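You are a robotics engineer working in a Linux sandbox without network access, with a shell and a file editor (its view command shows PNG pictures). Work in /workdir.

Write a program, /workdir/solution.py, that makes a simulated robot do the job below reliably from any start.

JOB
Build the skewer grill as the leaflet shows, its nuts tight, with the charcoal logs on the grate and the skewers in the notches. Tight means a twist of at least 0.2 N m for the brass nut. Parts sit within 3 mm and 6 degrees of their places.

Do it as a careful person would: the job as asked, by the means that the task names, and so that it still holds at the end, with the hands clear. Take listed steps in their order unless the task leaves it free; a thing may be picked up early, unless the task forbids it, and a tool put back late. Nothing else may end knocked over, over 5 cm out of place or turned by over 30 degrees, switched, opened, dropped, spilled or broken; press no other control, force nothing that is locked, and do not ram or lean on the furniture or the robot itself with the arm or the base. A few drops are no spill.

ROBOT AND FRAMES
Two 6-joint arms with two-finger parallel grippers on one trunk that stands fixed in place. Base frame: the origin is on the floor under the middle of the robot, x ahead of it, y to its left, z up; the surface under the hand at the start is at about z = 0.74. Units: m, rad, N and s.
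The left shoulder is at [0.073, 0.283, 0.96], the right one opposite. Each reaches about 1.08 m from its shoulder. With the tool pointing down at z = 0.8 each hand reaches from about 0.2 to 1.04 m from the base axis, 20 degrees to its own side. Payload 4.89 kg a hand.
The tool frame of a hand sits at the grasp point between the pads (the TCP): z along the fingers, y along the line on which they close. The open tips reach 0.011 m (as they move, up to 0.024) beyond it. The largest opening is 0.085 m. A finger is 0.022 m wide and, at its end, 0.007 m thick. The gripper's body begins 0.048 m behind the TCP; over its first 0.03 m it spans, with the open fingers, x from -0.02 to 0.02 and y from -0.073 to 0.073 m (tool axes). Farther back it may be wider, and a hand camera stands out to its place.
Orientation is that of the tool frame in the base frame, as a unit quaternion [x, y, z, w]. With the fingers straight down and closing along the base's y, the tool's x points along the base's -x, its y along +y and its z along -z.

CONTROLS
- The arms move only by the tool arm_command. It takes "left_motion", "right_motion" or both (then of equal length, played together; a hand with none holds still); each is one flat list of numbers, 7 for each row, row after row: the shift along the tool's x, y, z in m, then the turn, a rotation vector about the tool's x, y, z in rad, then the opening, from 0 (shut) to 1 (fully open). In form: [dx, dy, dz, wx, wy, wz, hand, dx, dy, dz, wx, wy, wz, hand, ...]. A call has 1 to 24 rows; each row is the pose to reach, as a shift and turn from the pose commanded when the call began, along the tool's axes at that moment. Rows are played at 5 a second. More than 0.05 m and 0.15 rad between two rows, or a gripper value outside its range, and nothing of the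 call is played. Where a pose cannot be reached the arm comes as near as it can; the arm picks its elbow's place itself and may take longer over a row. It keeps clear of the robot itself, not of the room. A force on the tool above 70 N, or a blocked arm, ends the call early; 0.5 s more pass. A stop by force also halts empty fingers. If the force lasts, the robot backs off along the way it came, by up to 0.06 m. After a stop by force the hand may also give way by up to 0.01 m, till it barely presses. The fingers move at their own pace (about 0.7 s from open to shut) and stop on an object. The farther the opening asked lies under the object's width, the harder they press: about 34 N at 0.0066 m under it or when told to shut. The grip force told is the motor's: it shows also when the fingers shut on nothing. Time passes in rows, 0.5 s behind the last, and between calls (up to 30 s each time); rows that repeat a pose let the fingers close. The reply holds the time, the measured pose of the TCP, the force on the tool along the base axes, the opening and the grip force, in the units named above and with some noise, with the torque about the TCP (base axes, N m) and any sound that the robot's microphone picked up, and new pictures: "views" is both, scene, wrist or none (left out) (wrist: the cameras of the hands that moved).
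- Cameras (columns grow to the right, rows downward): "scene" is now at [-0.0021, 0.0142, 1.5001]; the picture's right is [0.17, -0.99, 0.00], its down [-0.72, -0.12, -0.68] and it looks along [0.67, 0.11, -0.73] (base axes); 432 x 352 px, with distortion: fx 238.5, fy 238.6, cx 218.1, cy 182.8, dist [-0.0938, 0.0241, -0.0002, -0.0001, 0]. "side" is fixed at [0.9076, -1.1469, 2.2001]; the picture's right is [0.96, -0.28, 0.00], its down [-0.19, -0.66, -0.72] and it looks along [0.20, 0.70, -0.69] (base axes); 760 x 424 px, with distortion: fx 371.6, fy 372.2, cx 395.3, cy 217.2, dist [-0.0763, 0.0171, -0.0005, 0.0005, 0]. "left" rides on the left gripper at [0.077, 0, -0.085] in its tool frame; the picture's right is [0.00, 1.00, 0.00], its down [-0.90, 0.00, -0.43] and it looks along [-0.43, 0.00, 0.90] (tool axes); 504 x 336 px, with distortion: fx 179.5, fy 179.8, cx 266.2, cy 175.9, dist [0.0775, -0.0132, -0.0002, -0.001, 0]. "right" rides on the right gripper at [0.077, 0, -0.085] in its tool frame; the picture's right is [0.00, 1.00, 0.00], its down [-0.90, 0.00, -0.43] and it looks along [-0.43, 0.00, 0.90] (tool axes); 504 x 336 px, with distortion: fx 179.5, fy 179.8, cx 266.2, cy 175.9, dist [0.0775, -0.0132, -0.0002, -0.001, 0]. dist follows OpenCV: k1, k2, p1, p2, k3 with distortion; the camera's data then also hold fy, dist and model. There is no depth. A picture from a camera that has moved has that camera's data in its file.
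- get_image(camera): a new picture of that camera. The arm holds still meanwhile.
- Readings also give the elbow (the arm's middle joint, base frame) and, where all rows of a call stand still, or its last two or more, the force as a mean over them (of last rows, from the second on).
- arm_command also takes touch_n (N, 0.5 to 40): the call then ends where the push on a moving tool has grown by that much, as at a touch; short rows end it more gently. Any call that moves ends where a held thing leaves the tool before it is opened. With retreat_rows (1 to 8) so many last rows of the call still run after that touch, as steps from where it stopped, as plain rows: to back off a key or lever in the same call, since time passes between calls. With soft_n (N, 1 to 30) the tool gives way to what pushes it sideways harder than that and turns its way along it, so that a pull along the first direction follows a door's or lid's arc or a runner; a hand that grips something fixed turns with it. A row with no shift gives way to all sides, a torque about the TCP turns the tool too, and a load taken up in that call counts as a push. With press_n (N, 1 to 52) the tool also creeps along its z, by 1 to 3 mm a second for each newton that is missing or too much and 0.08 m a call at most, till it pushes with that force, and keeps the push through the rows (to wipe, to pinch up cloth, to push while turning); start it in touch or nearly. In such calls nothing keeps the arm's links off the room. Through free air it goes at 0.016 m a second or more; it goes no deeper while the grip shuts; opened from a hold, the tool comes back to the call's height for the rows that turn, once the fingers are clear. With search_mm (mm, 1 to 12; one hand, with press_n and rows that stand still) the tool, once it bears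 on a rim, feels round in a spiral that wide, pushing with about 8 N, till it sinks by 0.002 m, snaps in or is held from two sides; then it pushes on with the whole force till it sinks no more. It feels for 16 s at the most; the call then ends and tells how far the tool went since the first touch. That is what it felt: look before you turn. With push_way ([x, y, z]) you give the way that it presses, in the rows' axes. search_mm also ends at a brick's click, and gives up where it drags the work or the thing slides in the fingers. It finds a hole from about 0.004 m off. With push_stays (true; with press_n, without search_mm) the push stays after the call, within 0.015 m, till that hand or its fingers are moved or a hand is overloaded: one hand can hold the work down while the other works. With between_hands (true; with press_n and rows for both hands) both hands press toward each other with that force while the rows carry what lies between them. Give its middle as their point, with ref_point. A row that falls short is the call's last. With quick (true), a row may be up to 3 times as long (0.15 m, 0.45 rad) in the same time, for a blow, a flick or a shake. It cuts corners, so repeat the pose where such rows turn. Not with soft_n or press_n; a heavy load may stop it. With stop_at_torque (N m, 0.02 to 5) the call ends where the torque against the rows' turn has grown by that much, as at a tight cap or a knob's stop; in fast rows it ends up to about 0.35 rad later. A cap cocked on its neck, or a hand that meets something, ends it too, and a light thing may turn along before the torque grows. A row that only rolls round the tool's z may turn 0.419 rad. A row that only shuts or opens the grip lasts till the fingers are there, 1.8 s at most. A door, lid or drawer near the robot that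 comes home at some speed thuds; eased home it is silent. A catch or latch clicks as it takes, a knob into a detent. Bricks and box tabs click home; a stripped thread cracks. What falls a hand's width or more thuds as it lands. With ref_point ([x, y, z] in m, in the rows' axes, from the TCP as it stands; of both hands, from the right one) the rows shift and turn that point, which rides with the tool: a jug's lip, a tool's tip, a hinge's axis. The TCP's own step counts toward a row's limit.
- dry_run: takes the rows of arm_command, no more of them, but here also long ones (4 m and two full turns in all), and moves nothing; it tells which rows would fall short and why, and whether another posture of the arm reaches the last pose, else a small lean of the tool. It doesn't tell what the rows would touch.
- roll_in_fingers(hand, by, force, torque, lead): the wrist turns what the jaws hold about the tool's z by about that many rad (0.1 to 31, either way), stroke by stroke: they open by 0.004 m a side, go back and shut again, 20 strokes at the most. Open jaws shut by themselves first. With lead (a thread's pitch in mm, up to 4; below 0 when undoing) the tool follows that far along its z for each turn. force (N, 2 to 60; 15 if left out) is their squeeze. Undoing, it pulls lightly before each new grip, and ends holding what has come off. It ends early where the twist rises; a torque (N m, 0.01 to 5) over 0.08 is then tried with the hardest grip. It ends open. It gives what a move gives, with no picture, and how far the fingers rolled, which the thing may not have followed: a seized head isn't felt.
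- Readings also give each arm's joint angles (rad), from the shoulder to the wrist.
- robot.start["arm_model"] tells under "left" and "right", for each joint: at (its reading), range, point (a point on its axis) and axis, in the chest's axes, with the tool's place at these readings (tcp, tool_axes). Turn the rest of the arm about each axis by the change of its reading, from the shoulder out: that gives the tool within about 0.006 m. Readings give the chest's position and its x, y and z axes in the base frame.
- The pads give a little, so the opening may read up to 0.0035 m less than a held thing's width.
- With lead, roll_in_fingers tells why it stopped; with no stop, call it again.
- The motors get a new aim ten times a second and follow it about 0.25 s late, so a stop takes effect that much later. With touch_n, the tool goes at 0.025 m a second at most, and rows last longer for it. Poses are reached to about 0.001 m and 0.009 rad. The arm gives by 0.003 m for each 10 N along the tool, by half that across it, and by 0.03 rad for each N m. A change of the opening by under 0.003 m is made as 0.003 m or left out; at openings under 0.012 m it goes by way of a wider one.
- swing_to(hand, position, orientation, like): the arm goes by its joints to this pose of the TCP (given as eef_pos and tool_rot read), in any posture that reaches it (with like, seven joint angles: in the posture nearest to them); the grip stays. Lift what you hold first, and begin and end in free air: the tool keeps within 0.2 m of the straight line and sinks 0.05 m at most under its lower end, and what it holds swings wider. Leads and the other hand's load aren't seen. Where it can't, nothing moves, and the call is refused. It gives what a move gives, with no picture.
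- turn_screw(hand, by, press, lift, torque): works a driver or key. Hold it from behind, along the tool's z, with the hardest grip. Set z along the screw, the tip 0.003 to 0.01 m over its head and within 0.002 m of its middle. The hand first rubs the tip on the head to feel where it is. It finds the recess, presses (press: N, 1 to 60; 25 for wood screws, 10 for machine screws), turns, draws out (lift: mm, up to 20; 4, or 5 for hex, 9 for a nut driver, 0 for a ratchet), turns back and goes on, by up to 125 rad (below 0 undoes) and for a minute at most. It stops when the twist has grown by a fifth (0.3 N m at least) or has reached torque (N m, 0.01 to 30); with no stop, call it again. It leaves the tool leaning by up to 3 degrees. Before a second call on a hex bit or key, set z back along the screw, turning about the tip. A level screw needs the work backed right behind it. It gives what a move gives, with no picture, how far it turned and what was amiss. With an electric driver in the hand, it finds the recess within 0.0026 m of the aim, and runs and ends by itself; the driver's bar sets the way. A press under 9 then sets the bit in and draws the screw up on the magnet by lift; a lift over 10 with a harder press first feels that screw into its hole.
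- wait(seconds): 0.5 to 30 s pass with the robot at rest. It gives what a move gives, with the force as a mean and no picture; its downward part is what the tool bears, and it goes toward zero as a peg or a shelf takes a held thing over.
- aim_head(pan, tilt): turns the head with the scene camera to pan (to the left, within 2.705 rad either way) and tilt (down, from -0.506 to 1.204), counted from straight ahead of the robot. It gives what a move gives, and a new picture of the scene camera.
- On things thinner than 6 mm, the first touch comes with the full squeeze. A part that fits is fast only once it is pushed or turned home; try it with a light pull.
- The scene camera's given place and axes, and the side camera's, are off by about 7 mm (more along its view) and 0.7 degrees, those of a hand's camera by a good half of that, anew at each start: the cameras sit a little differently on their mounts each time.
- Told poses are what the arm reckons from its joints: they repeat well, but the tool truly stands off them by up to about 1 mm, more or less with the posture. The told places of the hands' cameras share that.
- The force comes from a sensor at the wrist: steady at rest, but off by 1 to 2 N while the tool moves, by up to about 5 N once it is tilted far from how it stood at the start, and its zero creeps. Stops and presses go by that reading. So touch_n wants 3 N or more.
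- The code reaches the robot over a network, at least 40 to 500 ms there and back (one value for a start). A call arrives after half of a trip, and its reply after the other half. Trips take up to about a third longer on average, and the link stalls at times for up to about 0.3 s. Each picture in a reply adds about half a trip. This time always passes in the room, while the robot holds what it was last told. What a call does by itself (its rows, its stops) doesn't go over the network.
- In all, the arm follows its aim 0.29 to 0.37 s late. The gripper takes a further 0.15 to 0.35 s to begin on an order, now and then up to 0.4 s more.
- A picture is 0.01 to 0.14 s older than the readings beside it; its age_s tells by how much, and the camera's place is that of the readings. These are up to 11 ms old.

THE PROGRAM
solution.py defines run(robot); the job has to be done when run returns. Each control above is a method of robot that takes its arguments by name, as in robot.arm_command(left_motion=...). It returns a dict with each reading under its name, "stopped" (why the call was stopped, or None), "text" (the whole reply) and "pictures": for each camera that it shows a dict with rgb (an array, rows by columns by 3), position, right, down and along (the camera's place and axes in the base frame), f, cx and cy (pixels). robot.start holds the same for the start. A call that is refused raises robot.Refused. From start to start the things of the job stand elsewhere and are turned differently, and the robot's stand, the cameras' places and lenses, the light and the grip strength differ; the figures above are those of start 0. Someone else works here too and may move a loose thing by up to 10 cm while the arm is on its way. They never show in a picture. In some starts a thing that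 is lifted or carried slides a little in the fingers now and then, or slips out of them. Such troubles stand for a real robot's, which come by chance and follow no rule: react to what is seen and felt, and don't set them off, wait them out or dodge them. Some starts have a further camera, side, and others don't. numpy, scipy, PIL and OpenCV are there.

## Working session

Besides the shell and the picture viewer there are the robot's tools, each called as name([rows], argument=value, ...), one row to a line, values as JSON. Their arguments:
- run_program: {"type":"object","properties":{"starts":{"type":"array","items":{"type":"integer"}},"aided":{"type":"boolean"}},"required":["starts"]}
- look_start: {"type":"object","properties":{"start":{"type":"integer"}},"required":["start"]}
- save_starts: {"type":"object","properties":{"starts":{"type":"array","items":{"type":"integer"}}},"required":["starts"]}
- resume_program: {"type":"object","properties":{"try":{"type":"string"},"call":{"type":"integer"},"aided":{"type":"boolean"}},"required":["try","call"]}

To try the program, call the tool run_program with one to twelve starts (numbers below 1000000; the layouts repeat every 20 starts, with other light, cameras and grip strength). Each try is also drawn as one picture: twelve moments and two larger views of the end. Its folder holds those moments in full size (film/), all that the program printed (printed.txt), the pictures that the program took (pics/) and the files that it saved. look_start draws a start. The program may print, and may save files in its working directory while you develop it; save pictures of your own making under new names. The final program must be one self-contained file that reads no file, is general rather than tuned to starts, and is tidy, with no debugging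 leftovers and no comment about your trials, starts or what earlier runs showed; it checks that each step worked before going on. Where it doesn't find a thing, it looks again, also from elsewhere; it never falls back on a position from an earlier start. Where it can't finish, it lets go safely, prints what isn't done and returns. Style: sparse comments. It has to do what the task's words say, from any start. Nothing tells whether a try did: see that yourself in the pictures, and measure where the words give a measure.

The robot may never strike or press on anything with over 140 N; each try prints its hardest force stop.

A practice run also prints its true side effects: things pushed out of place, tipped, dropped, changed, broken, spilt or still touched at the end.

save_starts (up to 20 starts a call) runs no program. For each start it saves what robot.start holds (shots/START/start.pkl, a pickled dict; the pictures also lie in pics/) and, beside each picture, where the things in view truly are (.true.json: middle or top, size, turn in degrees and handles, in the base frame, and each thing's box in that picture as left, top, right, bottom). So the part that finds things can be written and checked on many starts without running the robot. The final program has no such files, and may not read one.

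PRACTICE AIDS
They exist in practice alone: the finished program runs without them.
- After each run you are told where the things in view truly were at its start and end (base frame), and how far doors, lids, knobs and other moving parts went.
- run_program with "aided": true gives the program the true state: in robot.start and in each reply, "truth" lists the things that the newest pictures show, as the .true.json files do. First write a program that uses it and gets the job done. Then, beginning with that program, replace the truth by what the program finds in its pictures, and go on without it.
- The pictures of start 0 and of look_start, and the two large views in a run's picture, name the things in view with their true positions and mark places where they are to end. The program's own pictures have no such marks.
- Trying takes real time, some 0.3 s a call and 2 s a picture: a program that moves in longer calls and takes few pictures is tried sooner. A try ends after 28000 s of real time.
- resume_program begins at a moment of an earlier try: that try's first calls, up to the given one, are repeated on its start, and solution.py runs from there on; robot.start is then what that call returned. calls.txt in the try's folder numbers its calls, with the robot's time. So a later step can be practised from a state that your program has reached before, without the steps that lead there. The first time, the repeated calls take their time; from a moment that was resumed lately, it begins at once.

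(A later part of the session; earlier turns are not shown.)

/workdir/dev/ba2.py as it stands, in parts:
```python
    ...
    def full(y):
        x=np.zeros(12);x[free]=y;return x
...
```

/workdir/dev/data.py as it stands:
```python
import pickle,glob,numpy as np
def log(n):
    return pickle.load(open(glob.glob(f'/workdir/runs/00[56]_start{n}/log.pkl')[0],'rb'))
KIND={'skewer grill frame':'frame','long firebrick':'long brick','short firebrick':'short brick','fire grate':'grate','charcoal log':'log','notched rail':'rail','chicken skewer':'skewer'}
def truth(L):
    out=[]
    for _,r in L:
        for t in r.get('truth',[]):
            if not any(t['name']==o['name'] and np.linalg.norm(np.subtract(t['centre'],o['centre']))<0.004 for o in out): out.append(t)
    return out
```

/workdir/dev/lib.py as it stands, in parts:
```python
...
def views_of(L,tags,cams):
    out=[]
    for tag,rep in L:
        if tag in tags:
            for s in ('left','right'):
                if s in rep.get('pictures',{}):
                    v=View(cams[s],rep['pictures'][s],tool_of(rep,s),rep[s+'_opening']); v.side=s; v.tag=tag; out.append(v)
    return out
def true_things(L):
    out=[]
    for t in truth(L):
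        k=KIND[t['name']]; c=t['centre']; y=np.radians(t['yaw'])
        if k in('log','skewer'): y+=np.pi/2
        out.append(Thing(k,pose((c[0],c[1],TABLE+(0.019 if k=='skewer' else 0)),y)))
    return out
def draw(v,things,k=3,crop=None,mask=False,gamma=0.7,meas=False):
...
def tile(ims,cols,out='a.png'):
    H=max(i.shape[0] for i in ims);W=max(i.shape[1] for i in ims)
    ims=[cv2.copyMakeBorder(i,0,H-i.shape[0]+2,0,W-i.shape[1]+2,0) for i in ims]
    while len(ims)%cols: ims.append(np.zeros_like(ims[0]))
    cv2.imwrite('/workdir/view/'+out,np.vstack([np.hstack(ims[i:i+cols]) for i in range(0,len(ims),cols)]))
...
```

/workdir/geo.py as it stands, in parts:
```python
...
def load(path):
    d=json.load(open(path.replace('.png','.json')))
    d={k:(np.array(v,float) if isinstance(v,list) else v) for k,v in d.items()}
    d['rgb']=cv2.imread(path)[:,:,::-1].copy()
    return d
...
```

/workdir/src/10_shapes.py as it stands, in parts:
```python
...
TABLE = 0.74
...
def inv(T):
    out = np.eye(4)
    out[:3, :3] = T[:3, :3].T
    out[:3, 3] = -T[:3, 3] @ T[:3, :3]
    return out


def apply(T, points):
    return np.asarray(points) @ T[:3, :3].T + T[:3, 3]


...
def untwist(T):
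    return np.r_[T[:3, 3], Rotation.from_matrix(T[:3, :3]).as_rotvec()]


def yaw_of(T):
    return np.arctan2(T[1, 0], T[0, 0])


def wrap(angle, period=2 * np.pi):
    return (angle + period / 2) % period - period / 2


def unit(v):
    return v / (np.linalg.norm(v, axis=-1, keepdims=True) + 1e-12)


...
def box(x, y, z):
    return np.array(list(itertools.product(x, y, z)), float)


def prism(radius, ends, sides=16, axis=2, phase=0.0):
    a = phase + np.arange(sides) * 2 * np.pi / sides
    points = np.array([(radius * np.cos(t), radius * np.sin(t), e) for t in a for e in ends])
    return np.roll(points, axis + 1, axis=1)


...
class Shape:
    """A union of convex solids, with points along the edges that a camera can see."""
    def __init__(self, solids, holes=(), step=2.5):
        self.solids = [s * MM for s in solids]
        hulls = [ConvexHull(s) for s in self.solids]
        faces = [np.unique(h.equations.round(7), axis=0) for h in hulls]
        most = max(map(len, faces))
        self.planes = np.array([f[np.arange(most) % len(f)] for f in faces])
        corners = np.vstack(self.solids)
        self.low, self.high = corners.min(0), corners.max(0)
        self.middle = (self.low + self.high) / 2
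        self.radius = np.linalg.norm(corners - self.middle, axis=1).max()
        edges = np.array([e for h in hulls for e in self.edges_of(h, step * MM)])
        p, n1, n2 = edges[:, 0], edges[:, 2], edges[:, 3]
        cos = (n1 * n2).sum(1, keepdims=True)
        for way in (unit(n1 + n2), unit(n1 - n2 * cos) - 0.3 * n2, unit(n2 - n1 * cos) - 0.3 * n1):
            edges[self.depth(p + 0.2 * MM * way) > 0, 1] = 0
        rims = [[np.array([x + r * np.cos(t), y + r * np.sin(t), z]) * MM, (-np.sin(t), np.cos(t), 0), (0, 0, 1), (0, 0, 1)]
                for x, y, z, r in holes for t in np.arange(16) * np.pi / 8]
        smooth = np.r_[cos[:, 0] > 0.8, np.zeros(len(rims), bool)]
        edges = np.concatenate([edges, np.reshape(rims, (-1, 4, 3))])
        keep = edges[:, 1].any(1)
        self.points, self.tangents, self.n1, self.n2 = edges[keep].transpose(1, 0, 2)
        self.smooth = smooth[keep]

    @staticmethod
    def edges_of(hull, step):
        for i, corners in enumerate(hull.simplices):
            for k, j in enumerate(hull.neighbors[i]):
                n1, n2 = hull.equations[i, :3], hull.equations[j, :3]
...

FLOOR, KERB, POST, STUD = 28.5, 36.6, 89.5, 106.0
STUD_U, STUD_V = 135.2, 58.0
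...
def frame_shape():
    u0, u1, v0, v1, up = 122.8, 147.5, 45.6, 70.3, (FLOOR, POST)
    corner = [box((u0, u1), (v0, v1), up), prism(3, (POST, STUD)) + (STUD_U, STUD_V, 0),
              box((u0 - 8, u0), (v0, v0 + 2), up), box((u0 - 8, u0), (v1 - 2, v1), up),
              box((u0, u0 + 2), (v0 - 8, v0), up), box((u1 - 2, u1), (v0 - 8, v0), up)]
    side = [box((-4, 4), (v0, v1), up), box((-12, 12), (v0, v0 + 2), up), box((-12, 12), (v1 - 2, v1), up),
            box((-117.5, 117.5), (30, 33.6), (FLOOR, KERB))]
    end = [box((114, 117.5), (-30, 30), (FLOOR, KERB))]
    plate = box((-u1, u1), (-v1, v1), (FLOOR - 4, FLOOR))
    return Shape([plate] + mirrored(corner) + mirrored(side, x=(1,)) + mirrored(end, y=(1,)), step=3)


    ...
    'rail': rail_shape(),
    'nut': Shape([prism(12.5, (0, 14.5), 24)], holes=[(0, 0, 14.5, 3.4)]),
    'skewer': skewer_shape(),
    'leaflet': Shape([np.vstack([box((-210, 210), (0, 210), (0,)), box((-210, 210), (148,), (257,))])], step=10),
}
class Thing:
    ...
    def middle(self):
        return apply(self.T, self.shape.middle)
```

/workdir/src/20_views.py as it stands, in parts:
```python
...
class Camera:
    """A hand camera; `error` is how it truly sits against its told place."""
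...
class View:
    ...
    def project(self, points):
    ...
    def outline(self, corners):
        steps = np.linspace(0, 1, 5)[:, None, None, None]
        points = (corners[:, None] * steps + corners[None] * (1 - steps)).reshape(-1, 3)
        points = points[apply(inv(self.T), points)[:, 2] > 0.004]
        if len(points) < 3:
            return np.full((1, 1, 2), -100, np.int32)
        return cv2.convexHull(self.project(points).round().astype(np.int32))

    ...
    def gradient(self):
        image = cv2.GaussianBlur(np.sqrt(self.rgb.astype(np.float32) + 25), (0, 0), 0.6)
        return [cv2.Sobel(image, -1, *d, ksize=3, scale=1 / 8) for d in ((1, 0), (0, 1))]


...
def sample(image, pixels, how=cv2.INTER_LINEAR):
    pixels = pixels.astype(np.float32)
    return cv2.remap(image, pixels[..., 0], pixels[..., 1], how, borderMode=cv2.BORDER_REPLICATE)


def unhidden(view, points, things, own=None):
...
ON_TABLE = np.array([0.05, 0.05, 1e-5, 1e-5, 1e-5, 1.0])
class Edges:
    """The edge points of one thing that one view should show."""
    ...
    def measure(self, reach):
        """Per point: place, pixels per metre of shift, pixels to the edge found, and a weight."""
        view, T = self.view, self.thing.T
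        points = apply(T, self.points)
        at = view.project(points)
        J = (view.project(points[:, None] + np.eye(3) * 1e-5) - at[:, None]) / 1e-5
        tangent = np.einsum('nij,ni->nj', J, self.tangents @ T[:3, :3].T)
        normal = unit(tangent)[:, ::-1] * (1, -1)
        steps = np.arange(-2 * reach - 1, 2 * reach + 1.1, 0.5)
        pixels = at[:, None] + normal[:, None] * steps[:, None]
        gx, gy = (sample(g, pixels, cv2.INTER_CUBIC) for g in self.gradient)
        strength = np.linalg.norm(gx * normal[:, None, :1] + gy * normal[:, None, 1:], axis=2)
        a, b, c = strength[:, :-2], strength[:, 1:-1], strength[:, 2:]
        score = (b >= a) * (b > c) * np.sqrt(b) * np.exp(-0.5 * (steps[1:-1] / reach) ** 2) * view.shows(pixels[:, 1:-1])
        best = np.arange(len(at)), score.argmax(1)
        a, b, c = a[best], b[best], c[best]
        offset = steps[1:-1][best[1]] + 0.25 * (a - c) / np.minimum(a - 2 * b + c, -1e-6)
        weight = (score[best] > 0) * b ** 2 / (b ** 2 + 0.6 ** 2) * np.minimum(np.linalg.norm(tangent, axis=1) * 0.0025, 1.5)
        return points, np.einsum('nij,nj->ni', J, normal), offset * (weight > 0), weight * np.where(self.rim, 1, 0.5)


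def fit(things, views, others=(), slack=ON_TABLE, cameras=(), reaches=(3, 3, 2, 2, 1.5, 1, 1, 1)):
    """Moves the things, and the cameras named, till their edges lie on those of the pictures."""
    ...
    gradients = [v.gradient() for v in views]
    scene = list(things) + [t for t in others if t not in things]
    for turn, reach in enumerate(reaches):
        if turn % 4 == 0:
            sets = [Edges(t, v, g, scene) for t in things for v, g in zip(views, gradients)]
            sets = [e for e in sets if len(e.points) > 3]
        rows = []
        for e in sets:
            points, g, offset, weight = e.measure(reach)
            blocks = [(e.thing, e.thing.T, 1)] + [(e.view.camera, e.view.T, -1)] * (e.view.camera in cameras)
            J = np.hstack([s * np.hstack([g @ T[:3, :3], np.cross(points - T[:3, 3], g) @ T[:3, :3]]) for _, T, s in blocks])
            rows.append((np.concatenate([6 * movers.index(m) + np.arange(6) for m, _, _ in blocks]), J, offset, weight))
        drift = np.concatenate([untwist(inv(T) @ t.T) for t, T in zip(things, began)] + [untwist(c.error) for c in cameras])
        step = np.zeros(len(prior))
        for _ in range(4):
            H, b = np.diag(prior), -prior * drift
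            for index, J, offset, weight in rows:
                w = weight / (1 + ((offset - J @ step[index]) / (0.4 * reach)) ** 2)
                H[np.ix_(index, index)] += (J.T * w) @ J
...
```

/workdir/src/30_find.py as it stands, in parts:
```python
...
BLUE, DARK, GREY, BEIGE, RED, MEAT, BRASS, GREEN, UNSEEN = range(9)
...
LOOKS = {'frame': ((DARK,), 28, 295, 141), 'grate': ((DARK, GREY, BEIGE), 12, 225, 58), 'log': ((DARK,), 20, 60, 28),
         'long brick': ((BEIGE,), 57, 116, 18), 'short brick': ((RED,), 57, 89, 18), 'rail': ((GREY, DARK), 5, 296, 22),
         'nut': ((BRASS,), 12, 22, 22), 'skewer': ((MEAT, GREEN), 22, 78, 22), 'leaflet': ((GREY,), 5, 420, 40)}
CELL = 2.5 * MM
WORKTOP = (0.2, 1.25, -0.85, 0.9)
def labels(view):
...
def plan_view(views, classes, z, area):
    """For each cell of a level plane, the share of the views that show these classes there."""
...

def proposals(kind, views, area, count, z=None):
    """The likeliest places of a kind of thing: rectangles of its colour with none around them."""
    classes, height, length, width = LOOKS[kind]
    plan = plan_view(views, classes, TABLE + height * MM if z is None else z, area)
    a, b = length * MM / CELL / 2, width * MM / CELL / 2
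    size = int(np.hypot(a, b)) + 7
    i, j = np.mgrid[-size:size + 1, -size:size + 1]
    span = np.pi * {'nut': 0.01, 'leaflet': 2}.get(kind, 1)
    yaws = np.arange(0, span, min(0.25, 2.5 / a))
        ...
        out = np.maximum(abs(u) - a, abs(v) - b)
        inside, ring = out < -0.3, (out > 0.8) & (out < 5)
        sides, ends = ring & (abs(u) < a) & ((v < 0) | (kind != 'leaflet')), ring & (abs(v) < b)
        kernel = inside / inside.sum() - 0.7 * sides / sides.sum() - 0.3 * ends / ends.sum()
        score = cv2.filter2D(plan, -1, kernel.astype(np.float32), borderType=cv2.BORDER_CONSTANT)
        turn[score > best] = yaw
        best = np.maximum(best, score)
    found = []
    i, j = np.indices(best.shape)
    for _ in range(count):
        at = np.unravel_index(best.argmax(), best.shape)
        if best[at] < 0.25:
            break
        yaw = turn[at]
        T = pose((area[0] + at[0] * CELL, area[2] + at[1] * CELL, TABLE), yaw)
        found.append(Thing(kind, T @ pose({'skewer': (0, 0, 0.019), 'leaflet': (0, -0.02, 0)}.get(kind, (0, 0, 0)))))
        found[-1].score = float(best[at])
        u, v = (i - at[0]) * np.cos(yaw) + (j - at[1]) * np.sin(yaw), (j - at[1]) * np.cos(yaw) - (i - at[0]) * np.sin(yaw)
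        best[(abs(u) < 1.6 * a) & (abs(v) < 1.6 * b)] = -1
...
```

View /workdir/view/a.png

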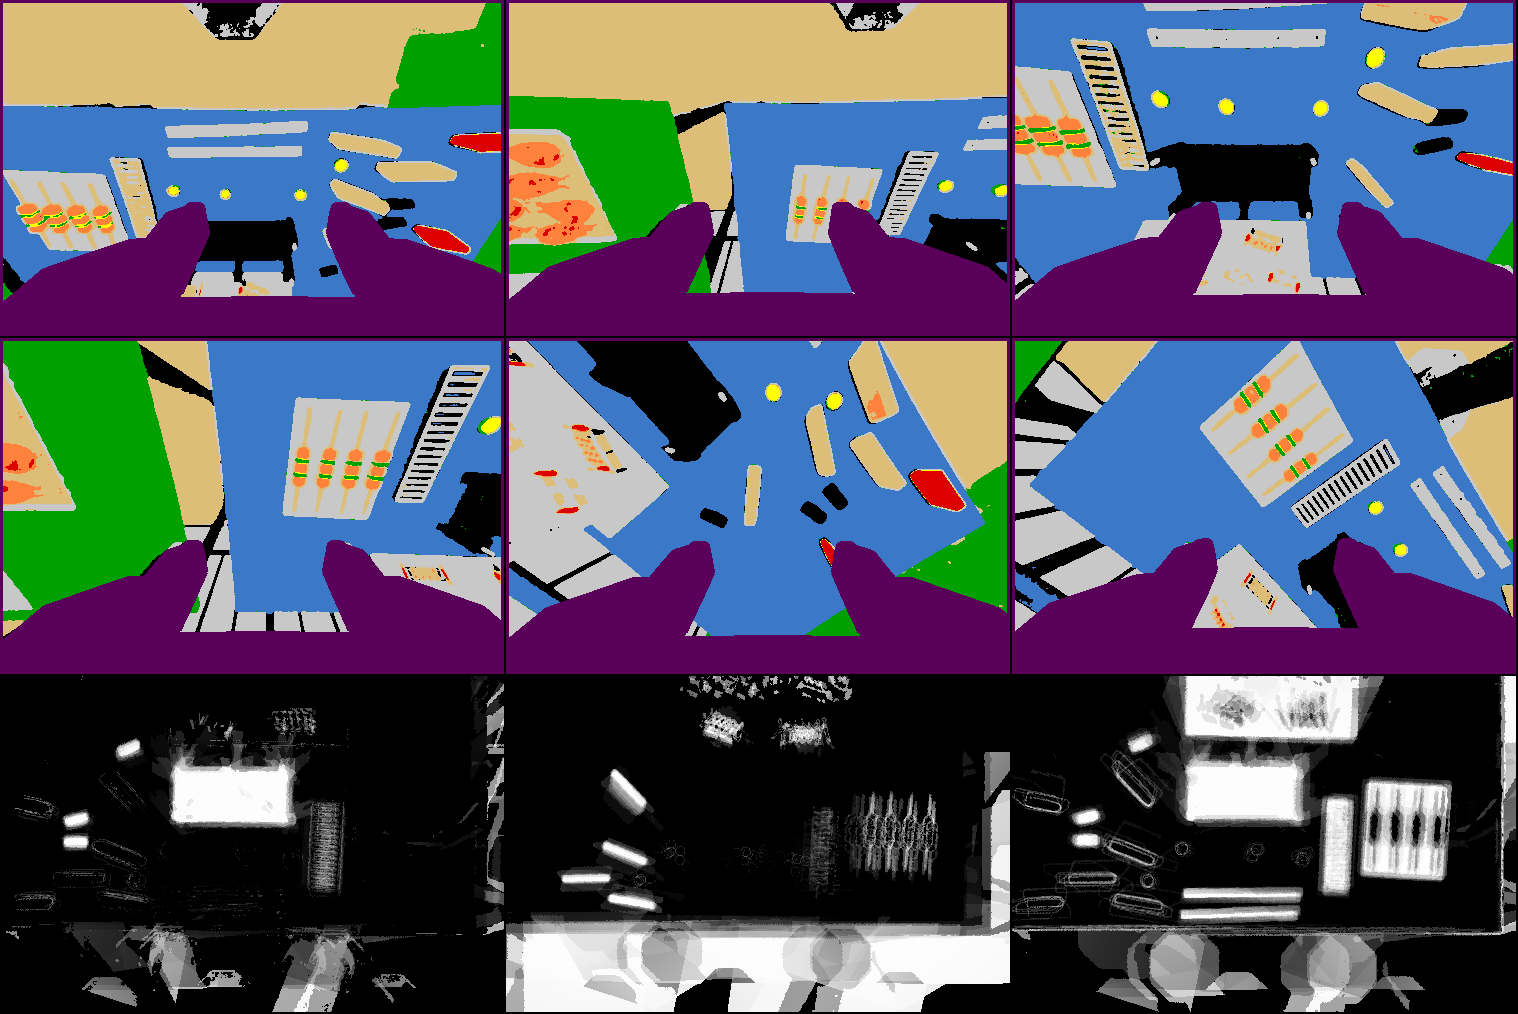

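```bash
cd /workdir && python3 - <<'EOF'
s=open('src/10_shapes.py').read()
s=s.replace("""        self.smooth = smooth[keep]
""","""        self.smooth = smooth[keep]
        volume = np.array([h.volume for h in hulls])
        random = np.random.default_rng(0)
        self.inner = np.array([random.dirichlet(np.full(len(self.solids[k]), 1.5 / len(self.solids[k]))) @ self.solids[k] * 0.9
                               + self.solids[k].mean(0) * 0.1 for k in random.choice(len(hulls), 150, p=volume / volume.sum())])
""")
s=s.replace("""    'leaflet': Shape([np.vstack([box((-210, 210), (0, 210), (0,)), box((-210, 210), (148,), (257,))])], step=10),""",
"""    'leaflet': Shape([np.vstack([box((-210, 210), (0, 1), (0,)), box((-210, 210), (148.5, 149.5), (257,))])], step=10),""")
open('src/10_shapes.py','w').write(s)
s=open('src/30_find.py').read()
s=s.replace('''def proposals(kind, views, area, count, z=None):''','''def table_outline(views):
    blue = cv2.morphologyEx((plan_view(views, (BLUE,), TABLE, WORKTOP) > 0.6).astype(np.uint8), cv2.MORPH_OPEN, np.ones((9, 9)))
    _, parts, stats, _ = cv2.connectedComponentsWithStats(blue)
    cells = np.argwhere(np.isin(parts, 1 + np.flatnonzero(stats[1:, 4] > 0.2 * stats[1:, 4].max(initial=0))))
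    return (cv2.boxPoints(cv2.minAreaRect(cells.astype(np.float32))) * CELL + WORKTOP[::2]).astype(np.float32)


def proposals(kind, views, area, count, allowed, z=None):''')
s=s.replace('''    i, j = np.indices(best.shape)
''','''    i, j = np.indices(best.shape)
    best[~allowed(np.stack([area[0] + i * CELL, area[2] + j * CELL], -1))] = -1
''')
s+='''

def within(outline, xy, margin=0.0):
    """Whether points lie inside a convex outline, by at least the margin."""
    inward = unit(np.roll(outline, -1, 0) - outline)[:, ::-1] * (-1, 1)
    inward *= np.sign(inward[0] @ (outline.mean(0) - outline[0]))
    return (xy @ inward.T - (outline * inward).sum(1)).min(-1) > margin


def evidence(thing, views, others):
    """How well the pictures bear a thing out where it is believed to be: 0 to 1, or None if it is out of sight."""
    others = [t for t in others if t is not thing]
    colours, edges = [], []
    for view in views:
        points = apply(thing.T, thing.shape.inner)
        points = points[unhidden(view, points, others)]
        e = Edges(thing, view, view.gradient(), others + [thing])
        if len(points) > 10 and e.rim.sum() > 5:
            colours.append(np.isin(sample(labels(view), view.project(points)[None], cv2.INTER_NEAREST)[0], LOOKS[thing.kind][0]))
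            _, _, offset, weight = e.measure(1.5)
            edges.append(((abs(offset) < 1.2) & (weight > 0.15))[e.rim])
    return (np.concatenate(colours).mean(), np.concatenate(edges).mean()) if colours else None
'''
open('src/30_find.py','w').write(s)
EOF
cd dev && cat > t6.py <<'EOF'
from lib import *
import pickle
F=pickle.load(open('fits.pkl','rb')); ims=[]
for n in map(int,sys.argv[1:]):
    L=log(n); cams={'left':Camera(),'right':Camera()}
    for c,e in zip(cams.values(),F[n][0]): c.error=e
    T=[Thing(k,t) for k,t in F[n][1]]
    V=views_of(L,['survey','frame','leaf'],cams); o=table_outline(V)
    P=proposals('leaflet',V,WORKTOP,5,lambda xy:within(o,xy,0.06))
    s=''
    for p in P:
        fit([p],V,T,slack=np.array([.05,.05,.005,.05,1e-5,1]),reaches=(8,8,6,6,4,4,2,2))
        p.e=evidence(p,V,T); s+=' %d(%d,%d)'%(p.score*100,p.e[0]*100,p.e[1]*100)
    p=max(P,key=lambda p:p.e[0]*p.e[1])
    print(n,o.ravel(),s,p.T[:3,3]*1000,Rotation.from_matrix(p.T[:3,:3]).as_euler('ZYX',True))
for v in (V[4],V[5],V[-1],V[14]): ims.append(draw(v,[p],1.5))
tile(ims,2)
EOF
python3 t6.py 0 1 2 8 13 16 19
```

```text
0 [ 0.48 -0.56  1.18 -0.56  1.18  0.74  0.48  0.74]  84(76,99) 48(27,36) 48(33,39) 45(31,42) 41(77,33) [953.04  14.51 744.4 ] [-91.47  -0.     0.52]
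1 [ 0.53  0.79  0.53 -0.51  1.23 -0.51  1.23  0.79]  83(73,98) 49(25,25) 48(33,46) 43(9,40) 40(20,17) [1012.26  165.21  745.13] [-91.89   0.    -0.32]
2 [ 0.43  0.59  0.43 -0.71  1.14 -0.71  1.13  0.59]  85(80,96) 54(94,29) 53(31,29) 50(39,41) 46(76,20) [ 899.84 -146.25  745.53] [-92.23  -0.     0.99]
8 [ 0.38  0.74  0.38 -0.56  1.09 -0.56  1.08  0.74]  81(74,95) 49(29,27) 47(28,32) 43(83,35) 42(29,43) [856.07  63.71 746.65] [-88.99   0.     0.41]
13 [ 0.53 -0.56  1.23 -0.56  1.24  0.74  0.53  0.74]  85(71,98) 53(43,28) 47(41,40) 46(51,22) 41(17,57) [1001.52  106.94  743.93] [-90.72   0.     0.18]
16 [ 0.53 -0.56  1.23 -0.56  1.24  0.74  0.53  0.74]  81(68,96) 54(28,31) 48(35,36) 43(7,29) 41(25,23) [1002.56  135.26  745.69] [-89.01   0.     0.56]
19 [ 0.33 -0.61  1.03 -0.61  1.03  0.69  0.33  0.69]  82(79,93) 48(33,38) 47(40,25) 45(37,44) 41(26,25) [809.78 -14.66 744.25] [-90.51  -0.     0.21]
```

View /workdir/view/a.png

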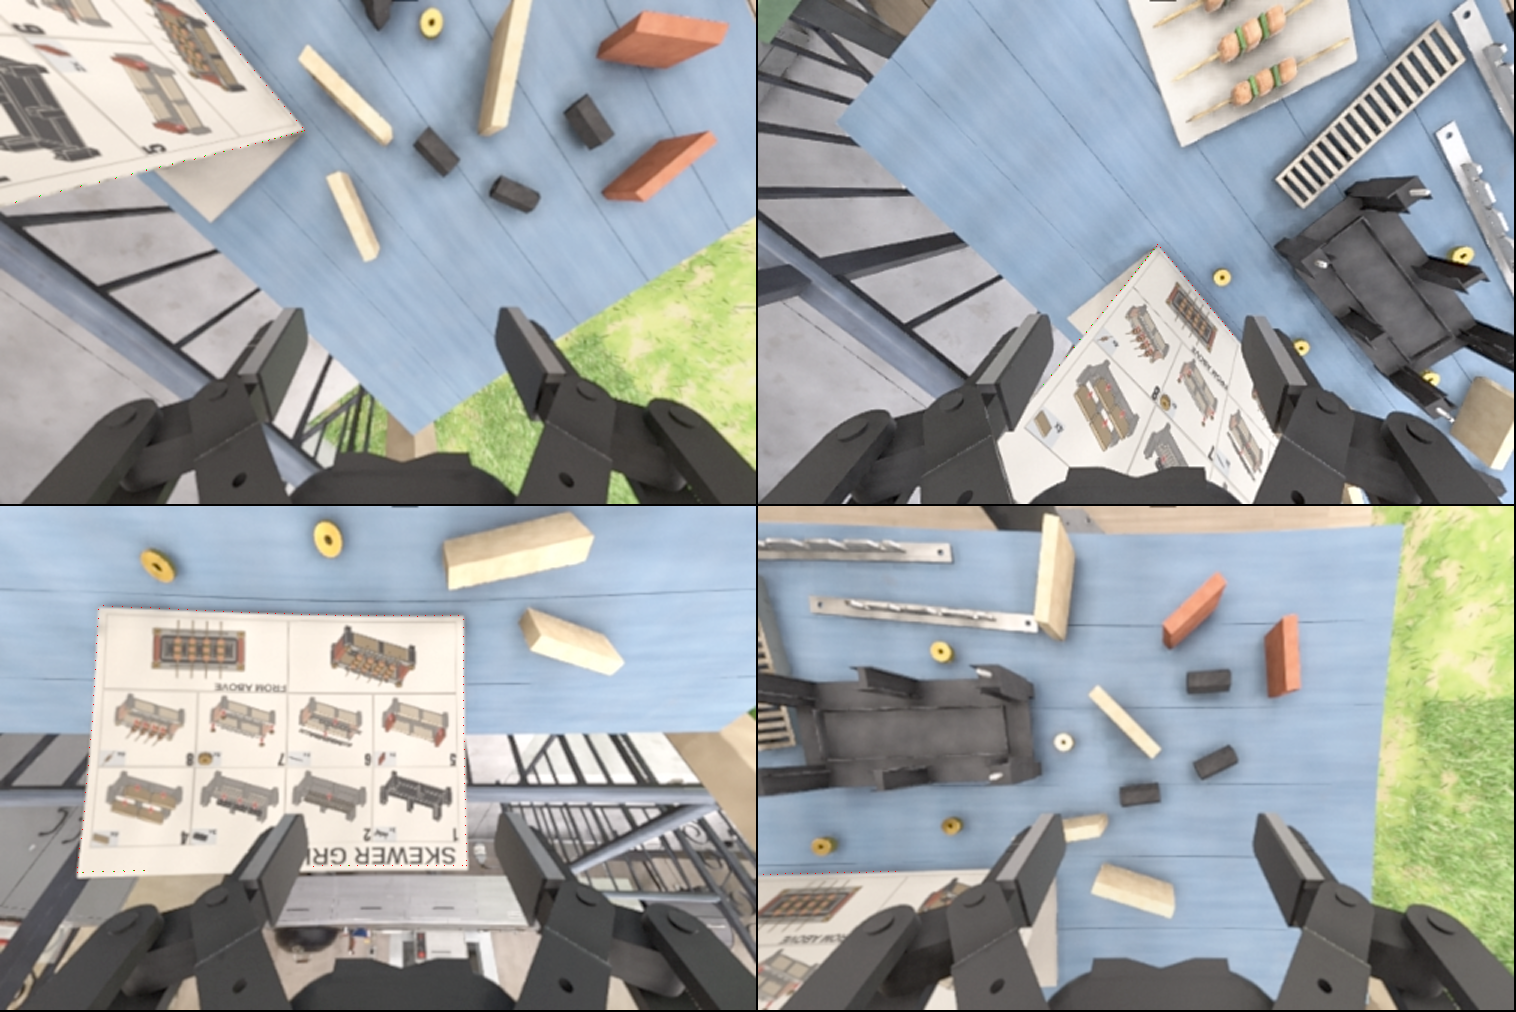

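```bash
cd /workdir && python3 - <<'EOF'
s=open('src/10_shapes.py').read()
s=s.replace("""box((-210, 210), (0, 1), (0,)), box((-210, 210), (148.5, 149.5), (257,))""","""box((-210, 210), (0, 1), (5,)), box((-210, 210), (152, 153), (268,))""")
s+='''
    def footprint(self):
        corners = apply(self.T, box(*zip(self.shape.low, self.shape.high)))
        return cv2.convexHull(corners[:, :2].astype(np.float32))[:, 0]
'''
open('src/10_shapes.py','w').write(s)
s=open('src/30_find.py').read()
s=s.replace('''    return (np.concatenate(colours).mean(), np.concatenate(edges).mean()) if colours else None
''','''    return min(1, 0.15 + np.concatenate(colours).mean()) * np.concatenate(edges).mean() if colours else None


def find(kind, count, views, known, table, area=WORKTOP, sure=0.5):
    """Up to `count` things of a kind that lie on the table and are not yet known."""
    def allowed(xy):
        free = within(table, xy, 0.06 if kind == 'leaflet' else 0.003)
        for thing in known:
            free &= ~within(thing.footprint(), xy, -0.005)
        return free

    found = proposals(kind, views, area, count + (2 if sure else 0), allowed)
    if not sure:
        return found
    for thing in found:
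        near = sorted(views, key=lambda v: np.linalg.norm(v.T[:3, 3] - thing.middle))[:10]
        fit([thing], near, known + found, reaches=(5, 4, 3, 2, 2, 1.5, 1, 1))
        thing.score = evidence(thing, near, known) or 0
    kept = []
    for thing in sorted(found, key=lambda t: -t.score):
        if thing.score > sure and not any(within(t.footprint(), thing.middle[:2], -0.003) for t in kept):
            kept.append(thing)
    return kept[:count]
''')
open('src/30_find.py','w').write(s)
EOF
cd dev && cat > t7.py <<'EOF'
from lib import *
import pickle
N={'leaflet':1,'frame':1,'grate':1,'rail':2,'short brick':2,'long brick':4,'log':3,'skewer':4,'nut':4}
for n in map(int,sys.argv[1:]):
    L=log(n); cams={'left':Camera(),'right':Camera()}
    V=views_of(L,['survey'],cams); T=true_things(L); t0=time.time(); s=''
    o=table_outline(V); W=[]
    for k in list(N)[:7]: W+=find(k,N[k],V,W,o,sure=0)
    fit([w for w in W if w.kind!='grate'],V,W,cameras=list(cams.values()),reaches=(6,6,5,5,4,4,3,3,2,2,1.5,1))
    W=[]
    for k in N:
        P=find(k,N[k]+2,V,W,o,sure=0.01); W+=P[:N[k]]
        s+=k[:3]+':'+'%d'%(P[N[k]-1].score*100)+('>%d'%(P[N[k]].score*100) if len(P)>N[k] else '')+' '
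    err=[]
    for t in T:
        w=min([w for w in W if w.kind==t.kind],key=lambda w:np.linalg.norm(w.T[:2,3]-t.T[:2,3]))
        err.append((np.linalg.norm(w.T[:2,3]-t.T[:2,3])*1000,0 if t.kind in('log','skewer') else abs(np.degrees(wrap(yaw_of(w.T)-yaw_of(t.T),np.pi))),t.kind))
    print(n,s,'max %.1f %s'%(max(err)[0],max(err)[2]),'%.1f'%max(e[1] for e in err),round(time.time()-t0,1),flush=True)
    V=views_of(L,['survey','frame','part'],cams)
    fit([w for w in W if w.kind not in('leaflet','skewer')],V,W,cameras=list(cams.values()),reaches=(2,2,1.5,1,1,1))
    pickle.dump(([c.error for c in cams.values()],[(t.kind,t.T) for t in W],o),open(f'fit{n}.pkl','wb'))
EOF
export OMP_NUM_THREADS=1 OPENBLAS_NUM_THREADS=1; (python3 t7.py $(seq 0 9) > a.txt & python3 t7.py $(seq 10 19) > b.txt; wait); cat a.txt b.txt
```

```text
0 lea:90>39 fra:82 gra:90>39 rai:84>38 sho:95>24 lon:85>30 log:96>16 ske:69>37 nut:70  max 4.2 skewer 0.6 18.9
1 lea:83>24 fra:79 gra:91>40 rai:85>53 sho:92>25 lon:87>29 log:93>39 ske:67>30 nut:57  max 3.5 skewer 0.8 20.1
2 lea:93>29 fra:79 gra:91>34 rai:81>40 sho:87>16 lon:92>17 log:97>35 ske:59>26 nut:74  max 1.4 grate 1.0 21.2
3 lea:81>21 fra:73 gra:89>32 rai:85>41 sho:93 lon:94>26 log:96>29 ske:61>29 nut:68  max 3.8 skewer 0.7 21.3
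4 lea:87>32 fra:82 gra:88>34 rai:86>43 sho:89>11 lon:93>24 log:97>44 ske:73>34 nut:73  max 1.4 skewer 1.0 21.6
5 lea:88>38 fra:73 gra:84>38 rai:83>33 sho:82>20 lon:82>7 log:96>6 ske:57>28 nut:67  max 3.3 log 0.8 22.4
6 lea:91>39 fra:80 gra:89>39 rai:83>35 sho:94 lon:91>10 log:97>2 ske:54>28 nut:58  max 2.5 skewer 0.4 20.9
7 lea:91>29 fra:77 gra:90>32 rai:82>44 sho:96>11 lon:93>46 log:95>23 ske:58>33 nut:63  max 2.1 skewer 0.6 20.4
8 lea:82>18 fra:78 gra:82>35 rai:85>34 sho:95>15 lon:87>40 log:96>22 ske:69>33 nut:71  max 1.7 long brick 0.6 22.9
9 lea:82>46 fra:82 gra:85>34 rai:78>38 sho:93>19 lon:92>42 log:97>20 ske:61>31 nut:70  max 2.5 long brick 0.8 25.8
10 lea:91>29 fra:74 gra:91>34 rai:82>44 sho:92>32 lon:91>15 log:95>38 ske:48>25 nut:56  max 3.2 skewer 0.5 19.1
11 lea:81>38 fra:80 gra:91>36 rai:84>39 sho:88>23 lon:87>23 log:96>34 ske:67>32 nut:67  max 1.8 skewer 0.7 21.0
12 lea:93>20 fra:79 gra:84>32 rai:84>39 sho:82 lon:88>44 log:97>27 ske:65>21 nut:62  max 2.7 skewer 0.6 20.1
13 lea:88>22 fra:83 gra:88>33 rai:88>52 sho:88>27 lon:93>37 log:93>14 ske:62>32 nut:76  max 2.0 skewer 0.7 20.6
14 lea:82>37 fra:82 gra:84>35 rai:90>41 sho:93>18 lon:92>10 log:95>13 ske:68>31 nut:72  max 4.0 skewer 0.6 21.3
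15 lea:95>25 fra:82>5 gra:90>34 rai:86>35 sho:93>26 lon:87>15 log:96>15 ske:58>53 nut:48  max 1.3 long brick 0.9 21.4
16 lea:74>21 fra:77 gra:89>33 rai:87>63 sho:94 lon:89>27 log:92>54 ske:65>35 nut:70  max 3.2 skewer 0.8 20.0
17 lea:90>21 fra:78 gra:90>31 rai:86>43 sho:93>23 lon:91>17 log:97>35 ske:61>32 nut:67  max 2.8 skewer 0.7 19.7
18 lea:94>25 fra:80 gra:90>38 rai:84>38 sho:94>26 lon:90>15 log:89>12 ske:68>34 nut:57  max 3.4 skewer 0.6 21.0
19 lea:94>23 fra:79>9 gra:86>35 rai:83>43 sho:94>21 lon:92>33 log:95>22 ske:58>31 nut:45  max 1.7 skewer 1.8 26.8
```

```bash
cd /workdir/dev && cat > t8.py <<'EOF'
from lib import *
import pickle
acc={}
for n in range(0,20):
    L=log(n); cams={'left':Camera(),'right':Camera()}; F=pickle.load(open(f'fit{n}.pkl','rb'))
    for c,e in zip(cams.values(),F[0]): c.error=e
    W=[Thing(k,t) for k,t in F[1]]
    for v in views_of(L,['frame','part'],cams):
        g=v.gradient()
        for t in W:
            if t.kind in('leaflet','skewer') or np.linalg.norm(t.middle-v.T[:3,3])>0.28: continue
            t2=Thing(t.kind,t.T); O=[w for w in W if w is not t]
            S=fit([t2],[v],O,reaches=(1.5,1,1))
            if not S or len(S[0].points)<30: continue
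            e=S[0]; _,G,off,w=e.measure(1.5); G=G@t2.T[:3,:3]*MM
            for p,tg,gg,o,ww in zip(e.points/MM,e.tangents,G,off,w):
                if ww<0.3: continue
                if t.kind=='nut':
                    r=np.hypot(*p[:2]); key=(t.kind,'r' if abs(tg[2])<.5 else 'v',round(r),round(p[2],1) if abs(tg[2])<.5 else 0); a=[gg[:2]@p[:2]/r,gg[2]]
                else:
                    ax=np.argmax(abs(tg))
                    if abs(tg[ax])<0.999 : continue
                    oth=[i for i in range(3) if i!=ax]; sg=np.where(p<0,-1,1)
                    key=(t.kind,'xyz'[ax],*np.abs(p[oth]).round(1)); a=(gg*sg)[oth]
                acc.setdefault(key,[]).append([*a,o])
for k in sorted(acc):
    A=np.array(acc[k])
    if len(A)<250 or (k[0]=='grate' and k[1]=='y' and 5<k[2]<105): continue
    x=np.zeros(2)
    for _ in range(20):
        w=1/(1+((A[:,2]-A[:,:2]@x)/0.4)**2); x=np.linalg.solve((A[:,:2].T*w)@A[:,:2]+np.eye(2)*2,(A[:,:2].T*w)@A[:,2])
    print(k[0][:5],k[1],float(k[2]),float(k[3]),len(A),x,'%.2f'%np.median(abs(A[:,2]-A[:,:2]@x)),end=' | ')
EOF
export OMP_NUM_THREADS=1 OPENBLAS_NUM_THREADS=1; python3 t8.py
```

```text
frame x 30.0 36.6 20447 [0.95 0.46] 0.47 | frame x 33.6 36.6 24675 [0.05 0.33] 0.42 | frame x 37.6 89.5 810 [-0.02 -1.24] 0.35 | frame x 45.6 89.5 6919 [-0.11  0.09] 0.37 | frame x 47.6 89.5 2975 [-0.42  0.33] 0.61 | frame x 68.3 89.5 3233 [1.05 1.02] 0.42 | frame x 70.3 24.5 10462 [0.12 0.51] 0.36 | frame x 70.3 28.5 20492 [ 0.23 -0.36] 0.20 | frame x 70.3 89.5 7336 [-0.03 -0.13] 0.31 | frame y 4.0 89.5 3908 [-0.02 -0.16] 0.25 | frame y 12.0 89.5 1025 [ 0.03 -1.04] 0.35 | frame y 114.0 36.6 5616 [0.8  0.57] 0.33 | frame y 114.8 89.5 675 [-0.07 -0.74] 0.43 | frame y 117.5 36.6 6692 [-0.23 -1.18] 0.65 | frame y 122.8 89.5 3568 [-0.05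 -0.19] 0.35 | frame y 124.8 89.5 1272 [-0.28  0.05] 0.70 | frame y 145.5 89.5 1370 [1.21 0.41] 0.40 | frame y 147.5 24.5 1693 [ 0.29 -0.11] 0.58 | frame y 147.5 28.5 7383 [ 0.15 -0.23] 0.22 | frame y 147.5 89.5 4089 [-0.06 -0.3 ] 0.30 | frame z 12.0 45.6 8203 [0.01 0.2 ] 0.38 | frame z 12.0 47.6 5774 [0.01 0.4 ] 0.42 | frame z 12.0 68.3 7955 [-0.05  0.5 ] 0.42 | frame z 12.0 70.3 7769 [-0.5   0.04] 0.34 | frame z 114.8 45.6 7470 [ 0.07 -0.22] 0.32 | frame z 114.8 47.6 7139 [-0.15  0.55] 0.37 | frame z 114.8 68.3 9060 [-0.26  0.68] 0.58 | frame z 114.8 70.3 7964 [ 0.39 -0.19] 0.26 | frame z 117.5 33.6 552 [-0.51 -0.47] 0.61 | frame z 122.8 37.6 8791 [-0.24  0.16] 0.33 | frame z 124.8 37.6 5377 [0.38 0.07] 0.58 | frame z 133.1 55.9 463 [-0.17 -0.02] 0.26 | frame z 134.1 55.2 824 [ 0.44 -0.28] 0.28 | frame z 134.1 60.8 338 [0.88 0.4 ] 0.20 | frame z 135.2 55.0 323 [-0.96 -0.08] 0.30 | frame z 136.3 60.8 837 [ 0.54 -0.1 ] 0.21 | frame z 137.3 55.9 260 [-0.    0.02] 0.26 | frame z 138.0 56.9 263 [ 0.11 -0.06] 0.19 | frame z 138.0 59.1 276 [0.04 0.04] 0.16 | frame z 145.5 37.6 8795 [ 0.68 -0.1 ] 0.36 | frame z 147.5 37.6 5789 [-0.51  0.4 ] 0.25 | frame z 147.5 70.3 5152 [-0.25 -0.08] 0.17 | grate x 24.0 0.0 714 [-0.21  0.9 ] 0.19 | grate x 24.0 18.0 1863 [-0.01  0.08] 0.20 | grate x 29.0 0.0 1445 [-0.41  0.22] 0.30 | grate x 29.0 18.0 2929 [-0.04 -0.3 ] 0.17 | grate y 2.8 10.0 366 [-0.35  2.75] 0.52 | grate y 2.8 18.0 812 [ 0.37 -0.68] 0.17 | grate y 106.8 10.0 558 [ 1.13 -1.76] 1.24 | grate y 106.8 18.0 599 [-0.36 -0.42] 0.25 | grate y 112.5 18.0 678 [ 0.11 -0.53] 0.21 | log x 8.0 27.9 1746 [0.1  0.11] 0.17 | log x 8.1 0.1 260 [ 0.18 -0.29] 0.66 | log x 8.1 27.9 409 [0.11 0.32] 0.12 | log x 16.1 14.0 2936 [ 0.15 -0.22] 0.15 | log y 30.0 0.1 334 [-0.04  0.03] 0.13 | log y 30.0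 27.9 932 [ 0.11 -0.19] 0.12 | long  x 9.0 0.0 7588 [0.09 1.76] 0.22 | long  x 9.0 60.0 13028 [-0.22 -0.31] 0.23 | long  y 58.0 0.0 757 [0.04 0.4 ] 0.25 | long  y 58.0 60.0 1966 [ 0.02 -0.34] 0.25 | long  z 58.0 9.0 8374 [-0.1  -0.22] 0.24 | nut r 3.0 14.5 3102 [-0.06 -0.22] 0.24 | nut r 12.0 0.0 1876 [-1.13 -0.24] 1.20 | nut r 12.0 14.5 4528 [ 0.13 -0.17] 0.13 | rail x 2.2 12.0 506 [-0.23 -1.06] 0.40 | rail x 2.2 22.0 2924 [-0.08 -0.15] 0.28 | rail x 11.0 0.0 6313 [-0.58 -1.28] 0.50 | rail x 11.0 5.0 9162 [ 0.01 -0.21] 0.19 | rail y 148.0 5.0 670 [ 0.09 -0.16] 0.13 | rail z 92.0 2.2 523 [-0.29 -0.08] 0.32 | short x 9.0 0.0 1693 [0.01 0.97] 0.24 | short x 9.0 60.0 2975 [-0.3  -0.57] 0.32 | short y 44.5 0.0 276 [-0.02 -0.  ] 0.28 | short y 44.5 60.0 554 [-0.01 -1.01] 0.42 | short z 44.5 9.0 2693 [-0.06 -0.24] 0.21 | 
```

```bash
cd /workdir && python3 - <<'EOF'
s=open('src/10_shapes.py').read()
s=s.replace("FLOOR, KERB, POST, STUD = 28.5, 36.6, 89.5, 106.0","FLOOR, KERB, POST, STUD = 28.1, 37.0, 89.3, 106.0")
s=s.replace("u0, u1, v0, v1, up = 122.8, 147.5, 45.6, 70.3","u0, u1, v0, v1, up = 122.8, 147.5, 45.6, 70.4")
s=s.replace("box((-117.5, 117.5), (30, 33.6), (FLOOR, KERB))","box((-117.5, 117.5), (31, 33.8), (FLOOR, KERB))")
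s=s.replace("box((114, 117.5), (-30, 30), (FLOOR, KERB))","box((114.6, 117.5), (-31, 31), (FLOOR, KERB))")
s=s.replace("prism(12.5, (0, 14.5), 24)], holes=[(0, 0, 14.5, 3.4)]","prism(12.65, (0, 14.2), 24)], holes=[(0, 0, 14.2, 3.35)]")
open('src/10_shapes.py','w').write(s)
s=open('src/20_views.py').read()
s=s.replace("""        return points, np.einsum('nij,nj->ni', J, normal), offset * (weight > 0), weight * np.where(self.rim, 1, 0.5)
""","""        return points, np.einsum('nij,nj->ni', J, normal), offset * (weight > 0), weight
""")
s=s.replace("""            points, g, offset, weight = e.measure(reach)
""","""            points, g, offset, weight = e.measure(reach)
            weight = weight * np.where(e.rim, 1, 0.5) * np.where(points[:, 2] < TABLE + 0.002, 0.3, 1)
""")
open('src/20_views.py','w').write(s)
EOF
cd dev && cat > t9.py <<'EOF'
from lib import *
import pickle
R={}
for n in range(0,20,2):
    L=log(n); cams={'left':Camera(),'right':Camera()}; F=pickle.load(open(f'fit{n}.pkl','rb'))
    for c,e in zip(cams.values(),F[0]): c.error=e
    W=[Thing(k,t) for k,t in F[1]]; fr=W[1]; O=[w for w in W if w is not fr]
    for side in cams:
        V=[v for v in views_of(L,['frame'],cams) if v.side==side]
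        f=Thing('frame',fr.T); fit([f],V,O,cameras=[cams[side]],reaches=(1.5,1,1,1))
        for name,sl in (('fix',ON_TABLE),('z',[.05,.05,.001,1e-5,1e-5,1]),('zh',[.05,.05,.00007,1e-5,1e-5,1]),('all',[.05,.05,.001,.005,.005,1])):
            for v in V:
                g=Thing('frame',f.T); fit([g],[v],O,slack=np.array(sl),reaches=(1.5,1,1,1))
                R.setdefault(name,[]).append(untwist(inv(f.T)@g.T)*1000)
        R.setdefault('arm',[]).append(untwist(inv(fr.T)@f.T)*1000)
for k,a in R.items(): a=np.array(a); print(k,a.mean(0),a.std(0),abs(a).max(0))
EOF
export OMP_NUM_THREADS=1 OPENBLAS_NUM_THREADS=1; python3 t9.py
```

```text
fix [ 0.    0.   -0.   -0.    0.   -0.15] [0.15 0.09 0.   0.   0.   0.73] [0.37 0.29 0.   0.   0.   1.93]
z [ 0.    0.   -0.01 -0.    0.   -0.12] [0.16 0.09 0.19 0.   0.   0.74] [0.39 0.3  0.57 0.   0.   1.93]
zh [ 0.    0.   -0.   -0.    0.   -0.15] [0.15 0.09 0.02 0.   0.   0.73] [0.37 0.29 0.06 0.   0.   1.93]
all [-0.01 -0.05 -0.01 -1.05  0.42 -0.22] [0.17 0.12 0.18 1.73 1.51 0.69] [0.44 0.38 0.58 8.85 3.8  2.58]
arm [ 0.11 -0.07  0.   -0.    0.    0.44] [0.75 0.77 0.   0.   0.   2.95] [1.16 1.66 0.   0.   0.   6.67]
```

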